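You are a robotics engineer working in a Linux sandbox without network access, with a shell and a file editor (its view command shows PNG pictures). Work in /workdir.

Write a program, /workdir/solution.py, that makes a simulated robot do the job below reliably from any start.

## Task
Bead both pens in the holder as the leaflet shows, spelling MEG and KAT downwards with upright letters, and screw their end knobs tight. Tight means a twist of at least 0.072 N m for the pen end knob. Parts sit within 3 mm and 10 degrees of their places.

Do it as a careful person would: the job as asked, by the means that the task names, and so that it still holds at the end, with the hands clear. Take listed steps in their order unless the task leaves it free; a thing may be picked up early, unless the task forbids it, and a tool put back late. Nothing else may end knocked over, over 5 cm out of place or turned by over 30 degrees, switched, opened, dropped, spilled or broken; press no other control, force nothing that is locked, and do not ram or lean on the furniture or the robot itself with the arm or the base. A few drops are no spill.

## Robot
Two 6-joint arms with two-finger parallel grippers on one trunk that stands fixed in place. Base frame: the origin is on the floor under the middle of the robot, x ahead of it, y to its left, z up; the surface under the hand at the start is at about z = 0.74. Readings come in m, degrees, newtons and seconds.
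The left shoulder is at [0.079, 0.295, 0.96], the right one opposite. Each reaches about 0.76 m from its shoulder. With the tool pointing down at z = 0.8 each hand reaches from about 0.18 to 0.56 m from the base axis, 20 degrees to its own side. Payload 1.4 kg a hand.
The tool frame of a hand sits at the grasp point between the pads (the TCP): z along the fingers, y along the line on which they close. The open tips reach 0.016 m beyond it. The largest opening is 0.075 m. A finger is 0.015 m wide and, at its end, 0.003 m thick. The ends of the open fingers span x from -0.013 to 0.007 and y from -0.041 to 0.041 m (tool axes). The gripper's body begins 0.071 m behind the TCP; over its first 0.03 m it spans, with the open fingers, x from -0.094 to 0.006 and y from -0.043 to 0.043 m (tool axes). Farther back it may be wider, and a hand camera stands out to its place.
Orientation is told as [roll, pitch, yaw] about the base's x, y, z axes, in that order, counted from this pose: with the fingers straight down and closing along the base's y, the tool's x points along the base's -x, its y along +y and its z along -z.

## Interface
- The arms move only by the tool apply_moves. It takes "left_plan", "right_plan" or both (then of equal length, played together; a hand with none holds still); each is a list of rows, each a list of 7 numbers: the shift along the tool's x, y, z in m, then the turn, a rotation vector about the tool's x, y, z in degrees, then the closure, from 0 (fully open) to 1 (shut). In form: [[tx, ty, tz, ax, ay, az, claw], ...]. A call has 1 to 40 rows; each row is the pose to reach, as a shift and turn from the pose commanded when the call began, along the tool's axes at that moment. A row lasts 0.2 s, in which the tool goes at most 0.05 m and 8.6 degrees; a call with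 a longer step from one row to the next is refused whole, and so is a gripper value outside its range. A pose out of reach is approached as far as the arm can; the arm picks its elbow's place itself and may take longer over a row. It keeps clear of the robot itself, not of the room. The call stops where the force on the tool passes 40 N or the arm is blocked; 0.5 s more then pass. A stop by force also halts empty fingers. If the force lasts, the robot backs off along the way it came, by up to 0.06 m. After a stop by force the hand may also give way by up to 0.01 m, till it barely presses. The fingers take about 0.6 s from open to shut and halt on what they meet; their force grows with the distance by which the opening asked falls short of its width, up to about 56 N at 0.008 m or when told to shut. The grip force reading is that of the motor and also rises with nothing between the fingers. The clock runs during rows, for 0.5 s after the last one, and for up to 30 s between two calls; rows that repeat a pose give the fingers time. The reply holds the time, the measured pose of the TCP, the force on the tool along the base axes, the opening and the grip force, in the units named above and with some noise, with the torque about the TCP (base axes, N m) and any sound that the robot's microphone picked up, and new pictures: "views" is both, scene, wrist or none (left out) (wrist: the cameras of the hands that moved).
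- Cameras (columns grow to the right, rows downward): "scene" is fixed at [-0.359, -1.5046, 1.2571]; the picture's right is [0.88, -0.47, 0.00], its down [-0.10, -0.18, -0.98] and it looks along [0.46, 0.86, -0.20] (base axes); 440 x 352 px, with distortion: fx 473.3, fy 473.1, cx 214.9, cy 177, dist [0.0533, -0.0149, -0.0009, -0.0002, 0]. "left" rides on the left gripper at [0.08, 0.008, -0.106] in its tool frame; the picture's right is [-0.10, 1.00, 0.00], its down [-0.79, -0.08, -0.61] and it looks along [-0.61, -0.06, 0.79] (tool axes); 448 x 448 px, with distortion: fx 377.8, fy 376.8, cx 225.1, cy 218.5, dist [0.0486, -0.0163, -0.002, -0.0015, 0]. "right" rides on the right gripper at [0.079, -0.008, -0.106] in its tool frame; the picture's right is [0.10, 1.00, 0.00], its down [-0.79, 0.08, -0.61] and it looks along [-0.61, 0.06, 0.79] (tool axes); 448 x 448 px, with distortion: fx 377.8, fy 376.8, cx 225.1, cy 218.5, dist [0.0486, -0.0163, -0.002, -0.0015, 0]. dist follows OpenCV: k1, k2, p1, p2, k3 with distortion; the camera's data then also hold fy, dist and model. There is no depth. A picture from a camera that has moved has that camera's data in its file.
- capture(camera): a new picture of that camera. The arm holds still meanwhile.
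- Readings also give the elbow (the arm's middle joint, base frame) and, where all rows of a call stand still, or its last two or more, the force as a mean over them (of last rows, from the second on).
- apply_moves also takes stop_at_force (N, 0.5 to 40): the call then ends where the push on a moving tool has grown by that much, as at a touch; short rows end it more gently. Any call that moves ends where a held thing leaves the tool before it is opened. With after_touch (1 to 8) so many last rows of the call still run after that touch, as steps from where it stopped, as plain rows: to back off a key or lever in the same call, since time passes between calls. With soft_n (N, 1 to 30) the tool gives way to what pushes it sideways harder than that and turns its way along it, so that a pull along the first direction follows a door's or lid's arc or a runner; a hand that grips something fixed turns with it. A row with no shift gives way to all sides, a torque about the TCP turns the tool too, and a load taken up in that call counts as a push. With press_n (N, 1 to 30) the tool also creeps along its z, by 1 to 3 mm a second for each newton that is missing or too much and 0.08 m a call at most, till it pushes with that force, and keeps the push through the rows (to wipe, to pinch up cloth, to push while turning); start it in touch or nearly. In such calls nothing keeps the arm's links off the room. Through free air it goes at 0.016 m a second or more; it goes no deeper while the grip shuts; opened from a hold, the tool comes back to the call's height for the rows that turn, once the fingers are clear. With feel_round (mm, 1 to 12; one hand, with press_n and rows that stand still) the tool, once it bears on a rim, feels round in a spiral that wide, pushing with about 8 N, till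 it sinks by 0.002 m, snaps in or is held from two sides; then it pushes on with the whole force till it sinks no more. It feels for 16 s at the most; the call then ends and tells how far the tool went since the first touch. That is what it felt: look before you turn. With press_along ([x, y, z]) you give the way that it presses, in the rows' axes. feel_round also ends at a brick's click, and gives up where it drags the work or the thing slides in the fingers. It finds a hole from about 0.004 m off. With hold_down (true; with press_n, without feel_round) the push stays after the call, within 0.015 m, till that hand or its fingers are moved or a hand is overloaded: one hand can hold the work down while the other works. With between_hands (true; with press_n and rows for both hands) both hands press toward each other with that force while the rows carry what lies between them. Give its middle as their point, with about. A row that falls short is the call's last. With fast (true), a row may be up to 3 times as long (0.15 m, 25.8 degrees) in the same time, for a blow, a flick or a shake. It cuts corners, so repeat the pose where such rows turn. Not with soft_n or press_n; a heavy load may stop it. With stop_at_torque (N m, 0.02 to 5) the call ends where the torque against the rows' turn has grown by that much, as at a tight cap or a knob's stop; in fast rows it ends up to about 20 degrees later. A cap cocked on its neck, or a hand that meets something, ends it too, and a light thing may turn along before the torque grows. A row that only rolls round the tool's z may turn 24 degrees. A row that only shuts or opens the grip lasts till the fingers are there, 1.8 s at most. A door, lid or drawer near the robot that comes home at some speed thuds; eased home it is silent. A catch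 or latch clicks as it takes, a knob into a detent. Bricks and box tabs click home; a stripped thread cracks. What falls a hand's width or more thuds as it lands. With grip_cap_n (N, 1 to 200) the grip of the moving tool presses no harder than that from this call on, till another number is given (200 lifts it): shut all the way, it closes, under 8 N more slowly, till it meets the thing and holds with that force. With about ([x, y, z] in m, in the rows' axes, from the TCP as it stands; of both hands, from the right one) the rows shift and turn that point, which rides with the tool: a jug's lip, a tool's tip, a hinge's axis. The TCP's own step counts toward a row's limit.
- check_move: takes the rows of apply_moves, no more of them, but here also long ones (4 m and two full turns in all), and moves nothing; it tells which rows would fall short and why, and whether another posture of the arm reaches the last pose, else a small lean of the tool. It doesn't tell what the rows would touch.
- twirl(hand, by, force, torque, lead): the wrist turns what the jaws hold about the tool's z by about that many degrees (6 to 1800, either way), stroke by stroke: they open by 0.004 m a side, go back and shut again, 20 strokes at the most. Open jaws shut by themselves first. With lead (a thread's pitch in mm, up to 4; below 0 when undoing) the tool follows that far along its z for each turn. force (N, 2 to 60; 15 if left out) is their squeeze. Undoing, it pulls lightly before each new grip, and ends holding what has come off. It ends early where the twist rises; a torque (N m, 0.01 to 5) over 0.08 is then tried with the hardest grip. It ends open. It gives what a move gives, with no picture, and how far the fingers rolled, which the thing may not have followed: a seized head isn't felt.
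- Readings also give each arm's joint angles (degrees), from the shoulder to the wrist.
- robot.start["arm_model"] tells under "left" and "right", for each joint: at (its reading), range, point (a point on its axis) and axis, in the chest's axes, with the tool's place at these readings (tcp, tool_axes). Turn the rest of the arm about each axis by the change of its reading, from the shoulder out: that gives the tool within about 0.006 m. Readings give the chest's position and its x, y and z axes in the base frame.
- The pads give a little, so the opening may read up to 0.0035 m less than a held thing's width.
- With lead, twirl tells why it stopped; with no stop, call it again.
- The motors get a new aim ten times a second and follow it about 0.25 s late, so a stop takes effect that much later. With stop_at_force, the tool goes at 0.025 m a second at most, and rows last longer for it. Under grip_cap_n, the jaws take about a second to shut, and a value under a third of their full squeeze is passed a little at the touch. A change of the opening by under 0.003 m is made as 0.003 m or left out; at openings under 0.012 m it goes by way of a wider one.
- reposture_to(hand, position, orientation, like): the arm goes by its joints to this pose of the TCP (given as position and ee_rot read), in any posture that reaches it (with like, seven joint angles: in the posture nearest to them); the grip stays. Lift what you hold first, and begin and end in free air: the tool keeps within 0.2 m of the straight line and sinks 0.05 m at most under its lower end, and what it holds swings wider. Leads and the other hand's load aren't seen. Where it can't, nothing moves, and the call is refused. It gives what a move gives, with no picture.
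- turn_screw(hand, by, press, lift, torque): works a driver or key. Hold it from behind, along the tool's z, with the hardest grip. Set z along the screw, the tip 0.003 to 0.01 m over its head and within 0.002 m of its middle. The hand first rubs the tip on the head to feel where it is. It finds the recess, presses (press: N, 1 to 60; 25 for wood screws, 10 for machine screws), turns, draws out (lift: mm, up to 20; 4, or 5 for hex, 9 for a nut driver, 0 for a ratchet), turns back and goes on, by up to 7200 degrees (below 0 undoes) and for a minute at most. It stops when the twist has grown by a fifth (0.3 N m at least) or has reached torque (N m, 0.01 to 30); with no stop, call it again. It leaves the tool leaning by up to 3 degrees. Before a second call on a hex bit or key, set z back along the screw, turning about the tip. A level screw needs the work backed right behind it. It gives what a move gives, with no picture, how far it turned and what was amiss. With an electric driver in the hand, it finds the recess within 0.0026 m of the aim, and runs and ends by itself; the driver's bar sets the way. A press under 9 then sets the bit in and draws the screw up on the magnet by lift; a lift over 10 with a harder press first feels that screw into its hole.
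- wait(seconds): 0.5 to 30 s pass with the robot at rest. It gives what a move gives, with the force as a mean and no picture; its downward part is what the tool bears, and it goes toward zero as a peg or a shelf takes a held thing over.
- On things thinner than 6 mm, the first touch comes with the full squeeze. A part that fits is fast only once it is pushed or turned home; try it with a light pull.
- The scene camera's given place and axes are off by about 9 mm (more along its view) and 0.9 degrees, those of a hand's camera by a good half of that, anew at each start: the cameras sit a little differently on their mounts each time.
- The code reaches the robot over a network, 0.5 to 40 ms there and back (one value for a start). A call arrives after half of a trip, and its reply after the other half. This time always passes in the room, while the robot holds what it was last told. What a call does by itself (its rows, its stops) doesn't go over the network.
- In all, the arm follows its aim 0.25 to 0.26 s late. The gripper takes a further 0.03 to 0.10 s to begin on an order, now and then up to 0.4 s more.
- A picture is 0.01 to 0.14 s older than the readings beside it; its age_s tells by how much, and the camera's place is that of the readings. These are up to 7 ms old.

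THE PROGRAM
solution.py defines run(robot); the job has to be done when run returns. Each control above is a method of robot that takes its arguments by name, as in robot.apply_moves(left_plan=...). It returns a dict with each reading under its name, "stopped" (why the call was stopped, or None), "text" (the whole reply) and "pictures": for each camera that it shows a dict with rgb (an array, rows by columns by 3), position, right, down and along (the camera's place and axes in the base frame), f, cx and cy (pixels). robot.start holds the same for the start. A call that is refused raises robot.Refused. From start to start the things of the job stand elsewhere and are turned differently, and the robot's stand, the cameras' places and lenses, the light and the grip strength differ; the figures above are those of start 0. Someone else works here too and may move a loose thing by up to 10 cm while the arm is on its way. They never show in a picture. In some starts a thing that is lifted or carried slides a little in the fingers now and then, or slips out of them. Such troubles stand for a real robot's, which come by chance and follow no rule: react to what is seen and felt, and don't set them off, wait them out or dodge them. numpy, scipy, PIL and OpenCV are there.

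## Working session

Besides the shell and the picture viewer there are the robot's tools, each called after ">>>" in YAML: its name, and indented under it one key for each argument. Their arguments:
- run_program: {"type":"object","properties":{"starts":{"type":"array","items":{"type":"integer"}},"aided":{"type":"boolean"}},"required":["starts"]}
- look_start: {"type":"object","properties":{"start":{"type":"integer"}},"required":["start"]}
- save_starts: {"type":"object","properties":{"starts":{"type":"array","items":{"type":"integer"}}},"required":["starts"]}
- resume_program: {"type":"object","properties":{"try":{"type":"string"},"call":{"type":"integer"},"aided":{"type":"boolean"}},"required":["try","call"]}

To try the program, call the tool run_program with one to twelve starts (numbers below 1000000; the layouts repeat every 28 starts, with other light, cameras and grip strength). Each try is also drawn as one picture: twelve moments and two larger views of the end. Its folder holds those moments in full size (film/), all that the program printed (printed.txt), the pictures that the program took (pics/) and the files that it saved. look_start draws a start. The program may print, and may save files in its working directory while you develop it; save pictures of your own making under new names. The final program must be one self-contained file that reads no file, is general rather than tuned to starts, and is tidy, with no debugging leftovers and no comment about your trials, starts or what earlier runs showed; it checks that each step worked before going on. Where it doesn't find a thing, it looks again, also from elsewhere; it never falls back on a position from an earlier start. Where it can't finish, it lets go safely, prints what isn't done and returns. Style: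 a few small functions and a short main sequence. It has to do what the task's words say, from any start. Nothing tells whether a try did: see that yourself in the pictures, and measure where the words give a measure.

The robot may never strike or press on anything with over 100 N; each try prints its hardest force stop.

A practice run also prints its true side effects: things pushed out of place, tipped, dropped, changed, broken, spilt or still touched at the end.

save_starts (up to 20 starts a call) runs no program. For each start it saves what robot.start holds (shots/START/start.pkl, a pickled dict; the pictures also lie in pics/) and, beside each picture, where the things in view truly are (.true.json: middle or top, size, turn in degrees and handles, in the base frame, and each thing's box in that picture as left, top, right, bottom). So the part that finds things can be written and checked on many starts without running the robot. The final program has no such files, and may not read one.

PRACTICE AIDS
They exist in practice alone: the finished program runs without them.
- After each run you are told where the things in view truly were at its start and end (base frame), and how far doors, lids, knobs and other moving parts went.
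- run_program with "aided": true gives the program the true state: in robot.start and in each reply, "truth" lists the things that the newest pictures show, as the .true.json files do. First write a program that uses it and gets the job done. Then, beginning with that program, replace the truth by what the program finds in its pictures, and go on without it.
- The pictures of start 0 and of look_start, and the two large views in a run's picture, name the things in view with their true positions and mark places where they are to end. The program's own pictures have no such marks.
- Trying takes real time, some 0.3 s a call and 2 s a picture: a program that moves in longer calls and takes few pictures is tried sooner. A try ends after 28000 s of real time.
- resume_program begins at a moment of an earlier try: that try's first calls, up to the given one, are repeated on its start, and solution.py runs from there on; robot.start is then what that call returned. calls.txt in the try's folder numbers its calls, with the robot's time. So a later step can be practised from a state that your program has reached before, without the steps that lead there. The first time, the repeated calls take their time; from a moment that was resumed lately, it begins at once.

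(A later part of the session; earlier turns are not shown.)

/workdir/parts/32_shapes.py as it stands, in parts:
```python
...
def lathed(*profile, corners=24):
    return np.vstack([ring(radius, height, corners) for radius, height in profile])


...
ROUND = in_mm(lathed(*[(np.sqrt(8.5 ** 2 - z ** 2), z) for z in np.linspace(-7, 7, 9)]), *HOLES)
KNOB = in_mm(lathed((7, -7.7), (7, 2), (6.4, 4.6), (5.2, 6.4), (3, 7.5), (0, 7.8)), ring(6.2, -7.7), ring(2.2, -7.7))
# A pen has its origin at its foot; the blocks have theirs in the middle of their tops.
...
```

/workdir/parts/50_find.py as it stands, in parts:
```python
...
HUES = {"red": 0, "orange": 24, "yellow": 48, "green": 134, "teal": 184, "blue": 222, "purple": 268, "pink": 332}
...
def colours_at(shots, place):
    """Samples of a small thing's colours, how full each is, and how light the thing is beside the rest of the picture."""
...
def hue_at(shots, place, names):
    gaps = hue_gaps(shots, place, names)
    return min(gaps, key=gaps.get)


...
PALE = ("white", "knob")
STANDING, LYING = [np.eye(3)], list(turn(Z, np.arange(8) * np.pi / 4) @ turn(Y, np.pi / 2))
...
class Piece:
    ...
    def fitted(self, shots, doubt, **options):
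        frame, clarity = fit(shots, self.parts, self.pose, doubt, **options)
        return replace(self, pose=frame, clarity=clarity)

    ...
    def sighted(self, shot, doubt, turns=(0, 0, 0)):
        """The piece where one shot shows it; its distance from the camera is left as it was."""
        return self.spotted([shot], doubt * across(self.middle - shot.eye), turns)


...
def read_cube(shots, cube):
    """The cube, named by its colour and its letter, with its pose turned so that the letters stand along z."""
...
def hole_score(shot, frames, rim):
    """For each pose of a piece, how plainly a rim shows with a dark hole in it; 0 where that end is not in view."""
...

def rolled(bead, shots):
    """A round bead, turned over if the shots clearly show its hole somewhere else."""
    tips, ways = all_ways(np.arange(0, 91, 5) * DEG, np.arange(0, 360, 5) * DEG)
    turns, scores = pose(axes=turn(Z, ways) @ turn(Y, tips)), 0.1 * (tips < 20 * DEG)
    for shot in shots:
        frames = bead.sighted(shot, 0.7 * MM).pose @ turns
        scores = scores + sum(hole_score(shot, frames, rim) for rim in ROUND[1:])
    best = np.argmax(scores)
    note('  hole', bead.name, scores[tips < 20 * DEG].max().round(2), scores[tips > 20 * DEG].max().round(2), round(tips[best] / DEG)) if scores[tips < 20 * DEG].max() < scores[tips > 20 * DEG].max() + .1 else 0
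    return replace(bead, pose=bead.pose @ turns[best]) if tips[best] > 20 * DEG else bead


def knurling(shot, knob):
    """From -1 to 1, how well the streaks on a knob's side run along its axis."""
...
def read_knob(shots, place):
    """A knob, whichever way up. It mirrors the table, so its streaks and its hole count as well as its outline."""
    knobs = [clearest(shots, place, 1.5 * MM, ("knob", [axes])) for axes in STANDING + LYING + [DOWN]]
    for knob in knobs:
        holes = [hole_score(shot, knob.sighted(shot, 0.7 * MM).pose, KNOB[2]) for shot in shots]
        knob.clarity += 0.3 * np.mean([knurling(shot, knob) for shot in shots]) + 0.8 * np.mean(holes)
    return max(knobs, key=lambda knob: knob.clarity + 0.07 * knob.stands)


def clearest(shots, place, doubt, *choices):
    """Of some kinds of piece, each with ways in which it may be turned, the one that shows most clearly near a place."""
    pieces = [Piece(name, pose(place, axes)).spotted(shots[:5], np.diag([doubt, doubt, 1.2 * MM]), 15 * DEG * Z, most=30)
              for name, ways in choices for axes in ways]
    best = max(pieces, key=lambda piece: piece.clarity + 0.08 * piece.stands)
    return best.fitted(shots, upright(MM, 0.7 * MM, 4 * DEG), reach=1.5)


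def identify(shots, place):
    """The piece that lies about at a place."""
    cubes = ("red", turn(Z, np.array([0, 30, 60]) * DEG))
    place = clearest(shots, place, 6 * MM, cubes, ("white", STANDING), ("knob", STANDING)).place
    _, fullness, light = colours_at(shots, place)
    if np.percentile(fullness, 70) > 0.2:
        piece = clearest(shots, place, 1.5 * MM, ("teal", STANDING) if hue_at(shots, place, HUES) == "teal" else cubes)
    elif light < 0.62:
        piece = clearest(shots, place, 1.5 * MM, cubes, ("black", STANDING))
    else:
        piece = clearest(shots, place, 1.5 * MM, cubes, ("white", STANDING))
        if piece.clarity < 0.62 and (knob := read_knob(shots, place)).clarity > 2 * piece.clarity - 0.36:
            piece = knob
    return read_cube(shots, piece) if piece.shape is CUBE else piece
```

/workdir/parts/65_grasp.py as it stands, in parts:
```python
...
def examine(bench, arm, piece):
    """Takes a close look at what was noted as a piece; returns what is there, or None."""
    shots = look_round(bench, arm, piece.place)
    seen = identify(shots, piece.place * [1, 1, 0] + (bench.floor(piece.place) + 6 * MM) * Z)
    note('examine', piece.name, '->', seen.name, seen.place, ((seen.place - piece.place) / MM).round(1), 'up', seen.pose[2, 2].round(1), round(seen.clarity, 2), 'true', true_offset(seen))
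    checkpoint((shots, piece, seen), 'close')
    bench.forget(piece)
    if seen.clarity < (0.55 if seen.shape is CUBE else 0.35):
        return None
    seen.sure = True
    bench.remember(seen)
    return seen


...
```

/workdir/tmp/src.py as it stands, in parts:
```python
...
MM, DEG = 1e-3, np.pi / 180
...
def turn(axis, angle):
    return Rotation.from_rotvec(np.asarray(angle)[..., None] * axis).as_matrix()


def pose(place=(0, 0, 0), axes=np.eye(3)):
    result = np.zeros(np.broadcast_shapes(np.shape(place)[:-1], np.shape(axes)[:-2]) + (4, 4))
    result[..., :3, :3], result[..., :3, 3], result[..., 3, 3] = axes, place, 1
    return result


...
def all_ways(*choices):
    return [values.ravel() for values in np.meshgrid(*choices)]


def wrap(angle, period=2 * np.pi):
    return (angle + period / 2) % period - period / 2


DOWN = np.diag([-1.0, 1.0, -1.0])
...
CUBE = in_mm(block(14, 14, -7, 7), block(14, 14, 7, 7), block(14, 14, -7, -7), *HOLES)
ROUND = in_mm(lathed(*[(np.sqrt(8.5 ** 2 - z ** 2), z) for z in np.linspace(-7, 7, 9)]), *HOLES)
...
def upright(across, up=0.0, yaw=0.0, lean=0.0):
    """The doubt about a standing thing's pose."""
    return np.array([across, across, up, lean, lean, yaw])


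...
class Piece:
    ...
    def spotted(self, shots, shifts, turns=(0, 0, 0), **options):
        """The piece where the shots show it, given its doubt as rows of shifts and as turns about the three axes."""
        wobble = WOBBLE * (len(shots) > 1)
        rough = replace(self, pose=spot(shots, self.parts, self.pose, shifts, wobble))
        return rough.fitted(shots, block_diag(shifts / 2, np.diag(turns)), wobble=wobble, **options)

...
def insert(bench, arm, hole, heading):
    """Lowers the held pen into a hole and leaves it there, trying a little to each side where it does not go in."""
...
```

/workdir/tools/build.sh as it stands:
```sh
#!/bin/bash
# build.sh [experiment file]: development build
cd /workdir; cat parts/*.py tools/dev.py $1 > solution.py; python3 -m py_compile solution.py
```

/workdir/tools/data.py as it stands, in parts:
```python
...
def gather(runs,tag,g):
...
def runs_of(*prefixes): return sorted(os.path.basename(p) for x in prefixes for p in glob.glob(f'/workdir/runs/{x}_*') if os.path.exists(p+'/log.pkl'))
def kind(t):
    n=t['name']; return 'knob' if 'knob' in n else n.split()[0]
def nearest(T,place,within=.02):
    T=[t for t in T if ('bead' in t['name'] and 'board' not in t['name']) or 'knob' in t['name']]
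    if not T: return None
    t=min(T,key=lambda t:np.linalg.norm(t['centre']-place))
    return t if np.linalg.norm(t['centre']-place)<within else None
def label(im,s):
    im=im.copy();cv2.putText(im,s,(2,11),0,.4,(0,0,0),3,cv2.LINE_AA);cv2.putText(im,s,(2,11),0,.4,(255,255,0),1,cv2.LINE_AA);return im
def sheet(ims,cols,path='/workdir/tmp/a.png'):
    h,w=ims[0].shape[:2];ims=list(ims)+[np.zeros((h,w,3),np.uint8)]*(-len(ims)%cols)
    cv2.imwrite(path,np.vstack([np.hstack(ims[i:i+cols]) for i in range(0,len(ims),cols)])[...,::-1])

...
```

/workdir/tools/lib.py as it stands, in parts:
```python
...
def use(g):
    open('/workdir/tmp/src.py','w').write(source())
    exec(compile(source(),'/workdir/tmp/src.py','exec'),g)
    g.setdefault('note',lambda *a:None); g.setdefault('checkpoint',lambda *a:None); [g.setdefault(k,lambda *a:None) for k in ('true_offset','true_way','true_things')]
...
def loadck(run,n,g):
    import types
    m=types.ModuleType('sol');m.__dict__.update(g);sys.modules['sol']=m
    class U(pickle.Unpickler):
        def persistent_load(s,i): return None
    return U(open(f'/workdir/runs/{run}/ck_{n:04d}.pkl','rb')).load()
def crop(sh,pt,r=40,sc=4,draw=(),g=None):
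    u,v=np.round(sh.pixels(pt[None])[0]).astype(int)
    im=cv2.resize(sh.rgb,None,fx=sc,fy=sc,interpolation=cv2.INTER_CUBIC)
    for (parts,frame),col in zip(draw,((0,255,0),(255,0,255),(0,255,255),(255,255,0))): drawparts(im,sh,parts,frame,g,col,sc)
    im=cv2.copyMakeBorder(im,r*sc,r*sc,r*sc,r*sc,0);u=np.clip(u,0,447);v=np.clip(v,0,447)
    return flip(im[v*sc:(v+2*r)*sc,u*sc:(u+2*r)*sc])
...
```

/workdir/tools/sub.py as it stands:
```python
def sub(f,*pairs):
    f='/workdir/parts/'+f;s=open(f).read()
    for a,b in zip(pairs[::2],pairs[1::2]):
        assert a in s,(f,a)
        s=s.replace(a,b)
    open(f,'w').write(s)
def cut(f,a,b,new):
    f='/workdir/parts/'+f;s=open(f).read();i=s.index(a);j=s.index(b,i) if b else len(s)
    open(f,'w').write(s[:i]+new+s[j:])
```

```bash
cd /workdir && cat > tools/ed.py <<'E'
from sub import *
sub('50_find.py','''def rolled(bead, shots):
    """A round bead, turned over if the shots clearly show its hole somewhere else."""
    tips, ways = all_ways(np.arange(0, 91, 5) * DEG, np.arange(0, 360, 5) * DEG)
''','''def rolled(bead, shots, degrees=range(0, 91, 5)):
    """A round bead, turned over by one of some angles if the shots clearly show its hole somewhere else."""
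    tips, ways = all_ways(np.radians(degrees), np.arange(0, 360, 5) * DEG)
''')
cut('50_find.py','def identify(',None,'''def identify(shots, place):
    """The piece that lies about at a place."""
    cubes = ("red", turn(Z, np.array([0, 30, 60]) * DEG))
    place = clearest(shots, place, 6 * MM, cubes, ("white", STANDING), ("knob", STANDING)).place
    _, fullness, light = colours_at(shots, place)
    if np.percentile(fullness, 70) > 0.2:
        piece = clearest(shots, place, 1.5 * MM, ("teal", STANDING) if hue_at(shots, place, HUES) == "teal" else cubes)
    else:
        piece = clearest(shots, place, 1.5 * MM, cubes, ("black" if light < 0.62 else "white", STANDING))
        if piece.shape is ROUND:
            piece = rolled(piece, shots, (0, 5, 10, 85, 90)).fitted(shots, upright(MM, 0.7 * MM, 2 * DEG), reach=1.5)
        if light >= 0.62 and piece.clarity < 0.62 and (knob := read_knob(shots, place)).clarity > 2 * piece.clarity - 0.36:
            piece = knob
    return read_cube(shots, piece) if piece.shape is CUBE else piece


''')
E
(cd tools && python3 ed.py); cat > tools/t56.py <<'E'
"""identify on the recorded close views; prints the wrong and the weak ones"""
import sys,time; sys.path.insert(0,'/workdir/tools')
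from data import *
use(globals())
done=set();C={}
for run in runs_of(*sys.argv[1:]):
  for run,c,(shots,piece,seen),T in gather([run],'close',globals()):
    if isinstance(piece,Pen): continue
    t=nearest(T,piece.place,.025)
    k=kind(t) if t else None
    key=(run,k,tuple(np.round(t['centre'] if t else piece.place,2)),t and (round(t['tilt']/45),round(t['yaw']/20)))
    if key in done: continue
    done.add(key)
    z=.746 if t is None else t['centre'][2]-.001
    q=identify(shots,np.r_[piece.place[:2],z])
    up=np.cos(t['tilt']*DEG) if t else 0
    ok=t is not None and q.name==k and (abs(abs(q.pose[2,2])-abs(up))<.6 if q.shape is ROUND else abs(q.pose[2,2]-up)<.5)
    ax=round(wrap(np.arctan2(q.pose[1,2],q.pose[0,2])-t['yaw']*DEG)/DEG) if t and abs(up)<.6 else ''
    if ok: C.setdefault(k if k in PALE+('black',) else 'cube',[]).append(round(q.clarity,2))
    if not ok or abs(up)<.6 or q.clarity<.45: print('OK ' if ok else 'BAD' if t else '-',run[-3:],c,k,t and t['tilt'],'->',q.name,round(q.clarity,2),'up',q.pose[2,2].round(1),ax,flush=True)
for k,v in C.items(): print(k,len(v),np.sort(v)[:6])
E
(python3 tools/t56.py 028 024 > tmp/t56a.txt 2>&1 &) ; timeout 575 python3 tools/t56.py 027 026 > tmp/t56b.txt 2>&1; cat tmp/t56a.txt tmp/t56b.txt
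```

```text
- t28 128 None None -> knob 0.22 up 0.0 
BAD t28 134 white 0 -> knob 0.88 up -1.0 
- t28 141 None None -> orange 0.16 up 0.0 
- t28 147 None None -> orange 0.14 up 0.0 
- t28 179 None None -> knob 0.51 up 0.0 
- t28 623 None None -> knob 0.49 up 0.0 
- t28 956 None None -> knob 0.53 up 0.0 
BAD t33 281 white 0 -> knob -0.01 up 1.0 
OK  t35 156 black 0 -> black 0.34 up 1.0 
BAD t36 619 white 0 -> knob 0.88 up -1.0 
- t36 626 None None -> knob 0.54 up 0.0 
- t36 739 None None -> knob 0.47 up 0.0 
- t40 187 None None -> knob 0.49 up 0.0 
- t40 326 None None -> yellow 0.17 up 0.0 
OK  113 90 knob 90 -> knob 0.7 up 0.0 -90
- 113 114 None None -> knob 0.0 up 1.0 
- 113 145 None None -> yellow 0.23 up 0.0 
- 113 151 None None -> yellow 0.19 up 1.0 
OK  113 220 knob 0 -> knob 0.38 up 1.0 
OK  113 260 black 90 -> black 0.74 up 0.0 -88
OK  113 280 black 90 -> black 0.76 up 0.0 -90
OK  113 311 black 120 -> black 0.69 up 0.0 47
OK  113 330 black 90 -> black 0.75 up 0.0 88
BAD 113 354 black 90 -> black 0.6 up 1.0 165
OK  113 393 knob 90 -> knob 0.76 up 0.0 92
OK  113 470 white 90 -> white 0.73 up 0.1 90
OK  114 89 knob 87 -> knob 0.69 up 0.0 -98
OK  114 151 black 90 -> black 0.7 up 0.0 90
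OK  114 200 knob 87 -> knob 0.71 up 0.0 -92
OK  117 90 knob 90 -> knob 0.69 up 0.0 -87
OK  117 174 knob 90 -> knob 0.8 up 0.0 -88
- 117 353 None None -> knob 0.24 up 0.0 
- 117 360 None None -> orange 0.22 up 0.0 
OK  118 90 knob 90 -> knob 0.71 up 0.0 -90
OK  118 249 black 90 -> black 0.71 up 0.1 -94
OK  118 273 black 90 -> black 0.56 up 0.0 136
OK  119 155 knob 90 -> knob 0.6 up 0.0 -91
OK  119 267 white 90 -> white 0.72 up 0.1 -91
OK  125 91 knob 90 -> knob 0.6 up 0.0 -90
- t47 161 None None -> knob 0.39 up 0.0 
OK  t47 168 yellow 90 -> yellow 0.8 up 0.0 -89
- t57 143 None None -> knob -0.0 up 1.0 
OK  t57 149 knob 90 -> knob 0.43 up 0.0 91
- t59 128 None None -> knob 0.38 up 0.0 
- t59 161 None None -> yellow 0.28 up 1.0 
- t59 167 None None -> knob 0.05 up 1.0 
- t59 199 None None -> orange 0.0 up 1.0 
- t61 172 None None -> yellow 0.11 up 1.0 
- t66 122 None None -> knob 0.39 up 0.0 
BAD t66 154 white 0 -> knob 0.2 up 0.0 
- t66 209 None None -> orange 0.08 up -1.0 
OK  t79 158 black 0 -> black 0.43 up 1.0 
OK  t79 273 black 90 -> black 0.72 up 0.1 -90
- t79 332 None None -> knob 0.02 up 1.0 
- t79 356 None None -> orange 0.24 up 0.0 
- t79 539 None None -> yellow 0.77 up 0.0 
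OK  t79 753 red 90 -> red 0.73 up 0.0 92
OK  t82 441 orange 90 -> orange 0.7 up 0.0 90
OK  t84 186 black 0 -> black 0.41 up 1.0 
- t84 424 None None -> knob 0.39 up 0.0 
OK  t88 204 black 0 -> black 0.42 up 1.0 
BAD t94 649 knob 0 -> black 0.47 up 1.0 
- t94 904 None None -> yellow 0.15 up 0.0 
white 23 [0.5  0.52 0.57 0.57 0.65 0.66]
cube 56 [0.67 0.67 0.7  0.73 0.77 0.77]
black 21 [0.41 0.42 0.43 0.55 0.56 0.57]
knob 20 [0.43 0.48 0.51 0.52 0.55 0.56]
```

```bash
cd /workdir && sleep 30; tail -12 tmp/t56a.txt; cat > tools/t104.py <<'E'
import sys,time; sys.path.insert(0,'/workdir/tools')
from data import *
use(globals())
ims=[]
for a in sys.argv[1:]:
    run,c=a.split(':');shots,piece,seen=loadck(run,int(c),globals())
    cubes = ("red", turn(Z, np.array([0, 30, 60]) * DEG))
    place=clearest(shots,piece.place,6*MM,cubes,("white",STANDING),("knob",STANDING)).place
    _,full,light=colours_at(shots,place)
    print(a,'light',round(light,2),'full',np.percentile(full,70).round(2),'white',clearest(shots,place,1.5*MM,('white',STANDING)).clarity.round(2),'knob',read_knob(shots,place).clarity.round(2))
    ims+=[label(crop(s,place,40,2),a[9:]) for s in shots]
sheet(ims,9)
E
python3 tools/t104.py 024_start28:134 024_start36:619 027_start94:649 026_start57:149 024_start28:179 026_start47:161 024_start36:626 027_start84:424 024_start33:281
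```

```text
OK  119 267 white 90 -> white 0.72 up 0.1 -91
OK  125 91 knob 90 -> knob 0.6 up 0.0 -90
- 125 162 None None -> knob 0.0 up 1.0 
BAD 125 192 white 0 -> knob 0.65 up -1.0 
- 125 199 None None -> yellow 0.16 up -1.0 
OK  125 309 knob 90 -> knob 0.54 up 0.0 -102
OK  125 333 knob 0 -> knob 0.41 up 1.0 
OK  125 374 white 90 -> white 0.78 up 0.0 -88
black 27 [0.34 0.47 0.47 0.48 0.5  0.52]
knob 36 [0.38 0.41 0.5  0.5  0.53 0.54]
white 23 [0.57 0.63 0.68 0.68 0.7  0.72]
cube 26 [0.56 0.75 0.77 0.78 0.78 0.79]
024_start28:134 light 1.22 full 0.15 white 0.78 knob 0.89
024_start36:619 light 1.11 full 0.11 white 0.69 knob 0.87
027_start94:649 light 0.61 full 0.05 white 0.47 knob 0.64
026_start57:149 light 1.09 full 0.08 white 0.3 knob 0.44
024_start28:179 light 2.07 full 0.15 white 0.36 knob 0.51
026_start47:161 light 1.73 full 0.08 white 0.33 knob 0.39
024_start36:626 light 1.71 full 0.07 white 0.36 knob 0.54
027_start84:424 light 1.59 full 0.13 white 0.34 knob 0.39
024_start33:281 light 1.02 full 0.08 white 0.01 knob 0.0
```

View /workdir/tmp/a.png

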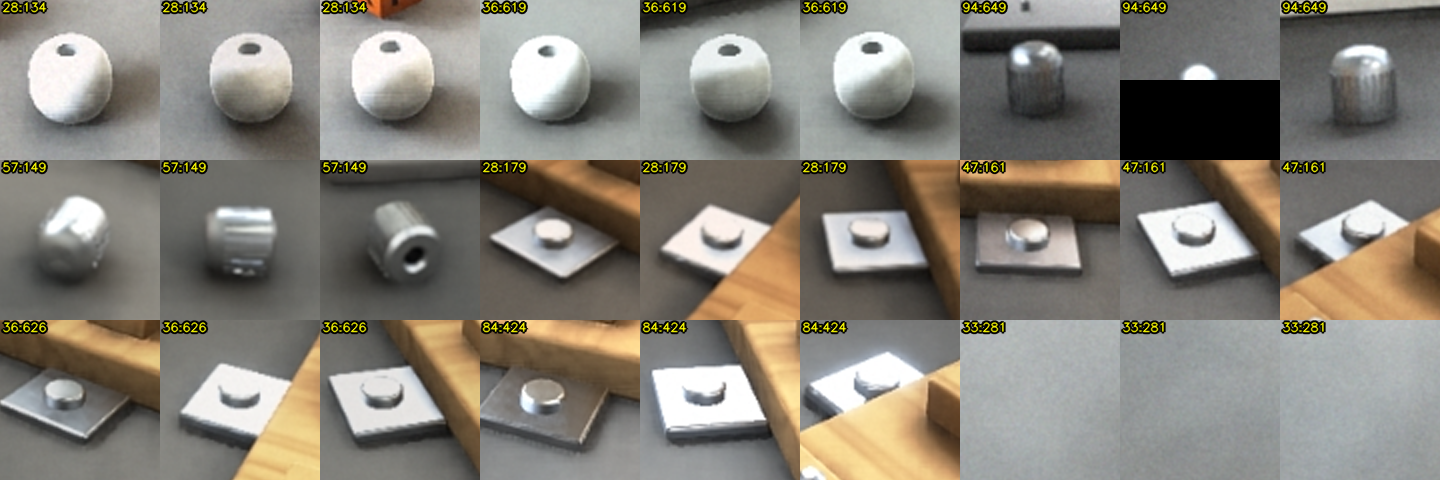

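```bash
cd /workdir && cat > tools/t105.py <<'E'
import sys,time; sys.path.insert(0,'/workdir/tools')
from data import *
use(globals())
def note(*a): print(*a)
for a in sys.argv[1:]:
    run,c=a.split(':');shots,piece,seen=loadck(run,int(c),globals())
    cubes = ("red", turn(Z, np.array([0, 30, 60]) * DEG))
    for z in (.746,seen.place[2]):
        p=clearest(shots,np.r_[piece.place[:2],z],6*MM,cubes,("white",STANDING),("knob",STANDING))
        q=clearest(shots,p.place,1.5*MM,cubes,('white',STANDING))
        r=rolled(q, shots, (0, 5, 10, 85, 90)).fitted(shots, upright(MM, 0.7 * MM, 2 * DEG), reach=1.5) if q.shape is ROUND else q
        k=read_knob(shots,p.place)
        print(a,round(z,4),p.name,p.place,q.name,round(q.clarity,2),round(r.clarity,2),'knob',k.place,k.pose[:3,2].round(1),round(k.clarity,2),'noted',piece.place,'seen',seen.place)
E
python3 tools/t105.py 024_start28:134 024_start36:619 028_start125:192 026_start57:149 028_start125:309
```

```text
024_start28:134 0.746 white [ 0.39   -0.1835  0.7464] white 0.78 0.58 knob [ 0.3912 -0.1844  0.745 ] [ 0.  0. -1.] 0.88 noted [ 0.3896 -0.1849  0.7474] seen [ 0.3913 -0.1876  0.7445]
024_start28:134 0.7445 white [ 0.39   -0.1836  0.7463] white 0.78 0.58 knob [ 0.3912 -0.1844  0.7449] [ 0.  0. -1.] 0.88 noted [ 0.3896 -0.1849  0.7474] seen [ 0.3913 -0.1876  0.7445]
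024_start36:619 0.746 white [ 0.4012 -0.1753  0.7457] white 0.69 0.51 knob [ 0.402  -0.1753  0.7445] [ 0.  0. -1.] 0.88 noted [ 0.4015 -0.1772  0.7473] seen [ 0.4043 -0.1777  0.7452]
024_start36:619 0.7452 white [ 0.4012 -0.1753  0.7456] white 0.69 0.51 knob [ 0.402  -0.1753  0.7444] [ 0.  0. -1.] 0.88 noted [ 0.4015 -0.1772  0.7473] seen [ 0.4043 -0.1777  0.7452]
028_start125:192 0.746 white [ 0.3557 -0.205   0.7462] white 0.61 0.48 knob [ 0.3555 -0.2042  0.7451] [ 0.  0. -1.] 0.65 noted [ 0.3563 -0.2059  0.7467] seen [ 0.3557 -0.2051  0.7462]
028_start125:192 0.7462 white [ 0.3557 -0.205   0.7462] white 0.61 0.48 knob [ 0.3555 -0.2041  0.7451] [ 0.  0. -1.] 0.65 noted [ 0.3563 -0.2059  0.7467] seen [ 0.3557 -0.2051  0.7462]
  hole white -0.32 0.12 90
026_start57:149 0.746 white [ 0.46   -0.253   0.7468] white 0.3 0.29 knob [ 0.4611 -0.2529  0.746 ] [-0.3  1.   0. ] 0.43 noted [ 0.4607 -0.2534  0.7471] seen [ 0.4602 -0.2529  0.7469]
  hole white -0.32 0.09 90
026_start57:149 0.7469 white [ 0.4598 -0.2531  0.747 ] white 0.3 0.28 knob [ 0.4611 -0.2528  0.7461] [-0.3  1.   0. ] 0.44 noted [ 0.4607 -0.2534  0.7471] seen [ 0.4602 -0.2529  0.7469]
  hole white -0.4 -0.2 90
028_start125:309 0.746 knob [ 0.266  -0.056   0.7446] white 0.29 0.29 knob [ 0.2673 -0.059   0.7442] [ 1.  -0.1  0. ] 0.54 noted [ 0.2662 -0.0546  0.7507] seen [ 0.2662 -0.0577  0.7446]
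  hole white -0.4 -0.2 85
028_start125:309 0.7446 knob [ 0.2661 -0.0561  0.7442] white 0.3 0.29 knob [ 0.2676 -0.0587  0.7443] [ 1.  -0.1  0. ] 0.53 noted [ 0.2662 -0.0546  0.7507] seen [ 0.2662 -0.0577  0.7446]
```

```bash
cd /workdir && cat > tools/t106.py <<'E'
import sys,time; sys.path.insert(0,'/workdir/tools')
from data import *
use(globals())
R={}
for run in runs_of(*sys.argv[1:]):
  done=set()
  for run,c,(shots,piece,seen),T in gather([run],'close',globals()):
    if isinstance(piece,Pen) or seen.clarity<.3: continue
    t=nearest(T,seen.place,.025)
    if not t or kind(t)!=seen.name: continue
    key=(kind(t),tuple(np.round(t['centre'],2)),round(t['tilt']/45))
    if key in done: continue
    done.add(key)
    p=seen.spotted(shots,np.diag([1.5,1.5,1.2])*MM,15*DEG*Z,most=30)
    row=[p.clarity]+[p.fitted(shots,upright(MM,.7*MM,4*DEG),reach=r,wobble=w).clarity for r,w in((1.5,2),(2.5,2),(4,2),(2.5,3),(4,3))]
    R.setdefault(seen.name if seen.shape is not CUBE else 'cube',[]).append(row)
for k,v in R.items():
    v=np.array(v);print(k,len(v),'mean',v.mean(0).round(3),'p10',np.percentile(v,10,axis=0).round(2),'min',v.min(0).round(2))
E
(python3 tools/t106.py 024 026 > tmp/t106.txt &); python3 tools/t106.py 027 028; sleep 20; cat tmp/t106.txt
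```

```text
white 31 mean [0.719 0.716 0.715 0.715 0.718 0.717] p10 [0.6  0.57 0.57 0.57 0.57 0.57] min [0.48 0.51 0.49 0.49 0.5  0.49]
black 28 mean [0.63  0.667 0.641 0.625 0.643 0.624] p10 [0.52 0.55 0.48 0.47 0.47 0.47] min [0.43 0.46 0.34 0.34 0.35 0.34]
cube 40 mean [0.81  0.822 0.821 0.821 0.823 0.823] p10 [0.77 0.78 0.78 0.78 0.78 0.78] min [0.65 0.71 0.71 0.71 0.71 0.71]
knob 37 mean [0.516 0.542 0.54  0.53  0.544 0.534] p10 [0.39 0.41 0.41 0.36 0.41 0.37] min [0.23 0.27 0.28 0.27 0.27 0.27]
white 9 mean [0.777 0.783 0.783 0.783 0.784 0.784] p10 [0.72 0.72 0.72 0.72 0.73 0.73] min [0.71 0.69 0.69 0.69 0.69 0.69]
teal 5 mean [0.751 0.759 0.76  0.754 0.761 0.754] p10 [0.7  0.71 0.72 0.7  0.72 0.7 ] min [0.67 0.68 0.69 0.66 0.69 0.66]
cube 12 mean [0.822 0.839 0.839 0.839 0.841 0.841] p10 [0.77 0.81 0.81 0.81 0.81 0.81] min [0.75 0.8  0.8  0.8  0.81 0.81]
black 7 mean [0.595 0.646 0.615 0.57  0.616 0.569] p10 [0.52 0.59 0.51 0.45 0.51 0.44] min [0.41 0.55 0.46 0.44 0.45 0.42]
knob 9 mean [0.552 0.579 0.577 0.579 0.587 0.587] p10 [0.5  0.5  0.5  0.5  0.51 0.51] min [0.44 0.44 0.45 0.45 0.45 0.45]
```

```bash
cd /workdir && cat > tools/t107.py <<'E'
import sys,time; sys.path.insert(0,'/workdir/tools')
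from data import *
use(globals())
shots,piece,seen=loadck('024_start28',134,globals())
q=clearest(shots,np.array([.39,-.1835,.7464]),1.5*MM,('white',STANDING));print(q.clarity,q.place)
for k in range(3): q=q.fitted(shots, upright(MM, 0.7 * MM, 2 * DEG), reach=1.5);print(q.clarity,q.place)
r=rolled(q,shots,(0,5,10,85,90));print(r is q,r.pose[:3,2])
E
python3 tools/t107.py
```

```text
0.7784758787704619 [ 0.39   -0.1835  0.7465]
0.5803635933058473 [ 0.391  -0.1831  0.7465]
0.5473891689726992 [ 0.3912 -0.1827  0.7467]
0.5463239478580515 [ 0.3914 -0.1826  0.7468]
True [0. 0. 1.]
```

```bash
cd /workdir && cat > tools/ed.py <<'E'
from sub import *
sub('32_shapes.py','lathed((7, -7.7), (7, 2),','lathed((6.2, -7.7), (7, -6.9), (7, 2.4),')
sub('50_find.py','''        if piece.shape is ROUND:
            piece = rolled(piece, shots, (0, 5, 10, 85, 90)).fitted(shots, upright(MM, 0.7 * MM, 2 * DEG), reach=1.5)
        if light >= 0.62 and piece.clarity < 0.62 and''','''        if piece.shape is ROUND and not (turned := rolled(piece, shots, (0, 5, 10, 85, 90))).stands:
            piece = clearest(shots, piece.place, MM, (piece.name, [turned.pose[:3, :3]]))
        if light > 0.5 and piece.clarity < 0.58 and''',
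'''0.8 * np.mean(holes)
''','''0.8 * np.mean(holes) - 0.15 * (knob.pose[2, 2] < -0.9)
''')
E
(cd tools && python3 ed.py); cat > tools/t105.py <<'E'
import sys,time; sys.path.insert(0,'/workdir/tools')
from data import *
use(globals())
for a in sys.argv[1:]:
    run,c=a.split(':');shots,piece,seen=loadck(run,int(c),globals())
    cubes = ("red", turn(Z, np.array([0, 30, 60]) * DEG))
    p=clearest(shots,np.r_[piece.place[:2],.746],6*MM,cubes,("white",STANDING),("knob",STANDING))
    print(a)
    for axes in STANDING+LYING+[DOWN]:
        k=clearest(shots,p.place,1.5*MM,('knob',[axes]))
        print('  ',k.pose[:3,2].round(1),round(k.clarity,2),np.mean([knurling(s,k) for s in shots]).round(2),np.round([hole_score(s,k.sighted(s,.7*MM).pose,KNOB[2]) for s in shots],2))
E
python3 tools/t105.py 026_start57:149 028_start125:309 026_start47:161
```

```text
026_start57:149
   [0. 0. 1.] 0.3 -0.22 [-0. -0. -0.]
   [1.  0.1 0. ] 0.21 -0.04 [-0.09 -0.2  -0.02]
   [0.6 0.8 0. ] 0.16 0.08 [-0.  -0.2 -0.2]
   [-0.3  1.   0. ] 0.43 0.5 [-0.   -0.    0.13]
   [-0.8  0.6  0. ] 0.21 0.12 [-0.   -0.   -0.12]
   [-1.   0.1  0. ] 0.23 -0.03 [-0. -0. -0.]
   [-0.9 -0.5  0. ] 0.23 0.05 [-0. -0. -0.]
   [ 0.2 -1.   0. ] 0.29 0.26 [-0.2 -0.  -0. ]
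   [ 0.6 -0.8  0. ] 0.16 0.1 [-0.2  -0.12 -0.  ]
   [ 0.  0. -1.] 0.34 -0.27 [-0.2 -0.2 -0.2]
028_start125:309
   [0. 0. 1.] 0.36 -0.17 [-0. -0. -0.]
   [ 1.  -0.1  0. ] 0.44 0.48 [-0.11 -0.   -0.  ]
   [0.7 0.7 0. ] 0.27 0.26 [-0.  -0.2 -0. ]
   [0.1 1.  0. ] 0.29 0.02 [-0.   -0.2  -0.11]
   [-0.9  0.4  0. ] 0.22 0.2 [-0.  -0.  -0.2]
   [-1.  -0.1  0. ] 0.32 0.43 [-0.  -0.  -0.2]
   [-0.7 -0.7  0. ] 0.3 0.23 [-0. -0. -0.]
   [-0.2 -1.   0. ] 0.26 -0.04 [-0.09 -0.   -0.  ]
   [ 0.9 -0.5  0. ] 0.25 -0.0 [-0.2 -0.  -0. ]
   [ 0.  0. -1.] 0.34 -0.17 [-0.2 -0.2 -0.2]
026_start47:161
   [0. 0. 1.] 0.23 -0.32 [-0. -0. -0.]
   [ 1.  -0.1  0. ] 0.25 0.25 [-0.  -0.2 -0.2]
   [0.9 0.5 0. ] 0.25 0.2 [-0.   -0.17 -0.2 ]
   [0.1 1.  0. ] 0.28 -0.14 [-0.  -0.  -0.2]
   [-0.3  1.   0. ] 0.29 -0.11 [-0.   -0.   -0.13]
   [-1.   0.1  0. ] 0.33 0.2 [-0. -0. -0.]
   [-0.7 -0.7  0. ] 0.25 0.2 [-0.2 -0.  -0. ]
   [ 0.2 -1.   0. ] 0.32 -0.06 [-0.2  -0.15 -0.  ]
   [ 0.4 -0.9  0. ] 0.31 0.02 [-0.2  -0.16 -0.  ]
   [ 0.  0. -1.] 0.3 -0.24 [-0.03 -0.2  -0.2 ]
```

```bash
cd /workdir && cat > tools/ed.py <<'E'
from sub import *
sub('65_grasp.py','if seen.clarity < (0.55 if seen.shape is CUBE else 0.35):','if seen.clarity < (0.55 if seen.shape is CUBE else 0.35 if seen.stands else 0.45):')
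E
(cd tools && python3 ed.py); grep -h -B1 -A2 "shut 9" runs/028_start11[38]/notes.txt | grep -v "^--" | sed 's/array(//; s/  */ /g' | cut -c1-130 | head -44; grep -h "  at " runs/028*/notes.txt | awk '{print}' | sed 's/[][,]/ /g' | awk '{printf "%s ", $5}'
```

```text
[75] at [-0.1 -0.4 -0.9] [-4.6, 4.0, 0.9]
[76] shut 9 0.0135 9.6
[77] shut 200 0.0128 58.6
[79] hold knob [ 1.3 -0.1 8.5] moved [-0.4 -0.1 -0.6 0. 0.1 -0. ] 0.45 0.0128 true ([ 7., -5., -1.]), 'yaw', 13.0, -20, 'tilt', 0,
[99] at [-1.1 -0.1 2.4] [1.8, -1.4, 13.6]
[100] shut 9 0.013 10.0
[101] shut 200 0.0122 50.5
[103] hold knob [ 1.7 -0.1 13. ] moved [ 1.7 -0.1 1.5 -0. 0.3 0. ] 0.53 0.0122 true ([ 7., -3., -0.]), 'yaw', 77.0, -22, 'tilt', 8
[224] at [ 0.1 -0.3 0.4] [-0.6, -0.3, 5.3]
[225] shut 9 0.0128 11.3
[226] shut 200 0.0122 59.0
[228] hold knob [0.6 0.3 9.4] moved [-1.8 0.3 -0.9 -0. 2.6 -0. ] 0.44 0.0122 true ([ 5., -2., 1.]), 'yaw', 48.0, 9, 'tilt', 1, 2)
[245] at [ 0.1 -0.1 0.2] [-6.3, 1.7, 0.9]
[246] shut 9 0.016 6.7
[247] shut 200 0.0155 53.6
[249] hold black [ 2.1 -0.1 9.6] moved [-0.3 -0.1 -0.4 -0. 0.6 -0. ] 0.54 0.0155 true ([ 5., -2., -1.]), 'yaw', -19.0, -2, 'tilt',
[265] at [-0.4 -0.2 1.3] [-1.3, 1.6, 5.5]
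[266] shut 9 0.0151 10.9
[267] shut 200 0.0146 54.4
[269] hold black [ 0.9 0. 10.7] moved [ -0.3 0. -0.2 -10.6 -80.1 2.7] 0.53 0.0146 true ([ 7., -4., -1.]), 'yaw', -3.0, -18, 'tilt'
[289] at [-0.5 -0.1 1.1] [-1.7, 1.6, 6.8]
[290] shut 9 0.0158 11.5
[291] shut 200 0.0153 58.5
[293] hold black [ 1.5 -0. 10.9] moved [ 0.3 -0. 0.3 0. 4.1 0. ] 0.5 0.0153 true ([ 7., -4., -1.]), 'yaw', -44.0, 161, 'tilt', 92,
[315] at [0.2 0.3 1.4] [-3.7, 3.3, 3.5]
[316] shut 9 0.0166 7.7
[317] shut 200 0.0158 52.1
[319] hold black [ 1.3 -0.1 10.4] moved [ -0.1 -0.1 -0.8 -10.8 -78.7 2.8] 0.66 0.0158 true ([ 7., -4., -1.]), 'yaw', -76.0, -18, '
[339] at [-1.1 -0.2 1.4] [1.0, -0.6, 7.2]
[340] shut 9 0.0149 10.1
[341] shut 200 0.0142 49.9
[343] hold black [ 1.3 -0. 11.4] moved [ 0.7 -0. 0.7 159.5 -20.7 -41. ] 0.62 0.0142 true ([ 6., -4., -1.]), 'yaw', -111.0, -21, 't
[359] at [-0.2 -0.4 0.2] [-0.1, -0.5, 1.1]
[360] shut 9 0.0158 12.5
[361] shut 200 0.0153 58.9
[363] hold black [2. 0.4 9.6] moved [-0.1 0.4 -0.8 -0. 0.5 0. ] 0.61 0.0153 true ([ 5., -3., 2.]), 'yaw', -166.0, 1, 'tilt', 90, 0
[378] at [-0.5 0.2 1. ] [0.1, -0.2, 2.1]
[379] shut 9 0.0131 5.5
[380] shut 200 0.0124 51.4
[382] hold knob [ 2.5 -0. 10.4] moved [-0. -0. -0.5 -0. -0.7 -0. ] 0.49 0.0124 true ([ 6., -5., -1.]), 'yaw', -46.0, -3, 'tilt', 1
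[402] at [-1. 0.7 2.5] [4.8, -2.8, 13.1]
[403] shut 9 0.0131 13.7
[404] shut 200 0.0126 53.6
[406] hold knob [ 1.5 -0.1 12.9] moved [ 1.7 -0.1 1.4 0. 0.3 0. ] 0.52 0.0126 true ([ 7., -4., -1.]), 'yaw', -99.0, -20, 'tilt', 8
-0.9 2.4 0.4 0.2 1.3 1.1 1.4 1.4 0.2 1. 2.5 -0.4 0.5 0.4 1.2 0. -0.1 3.3 -0.2 0.3 0.4 0.6 2.3 0.4 -0.9 -0.3 0.1 2.2 0.5 0.2 -0.2 0.6 -0.8 0.4 -0.6 1.4 0.2 1.4 -0.7 0.7 -0.3 1.5 0.3 2.3 -0.7 0.5 -0.1 -0.4 -0.3 -0. -0.4 0.7 0.3 0.2 0. 0.4 -1.1 1.7 -0.9 -0.3 1.2 -1.1 -0.2 
```

```bash
cd /workdir && cp -r parts tmp/parts_ctx8 && tools/build.sh
```

```text
(no output)
```

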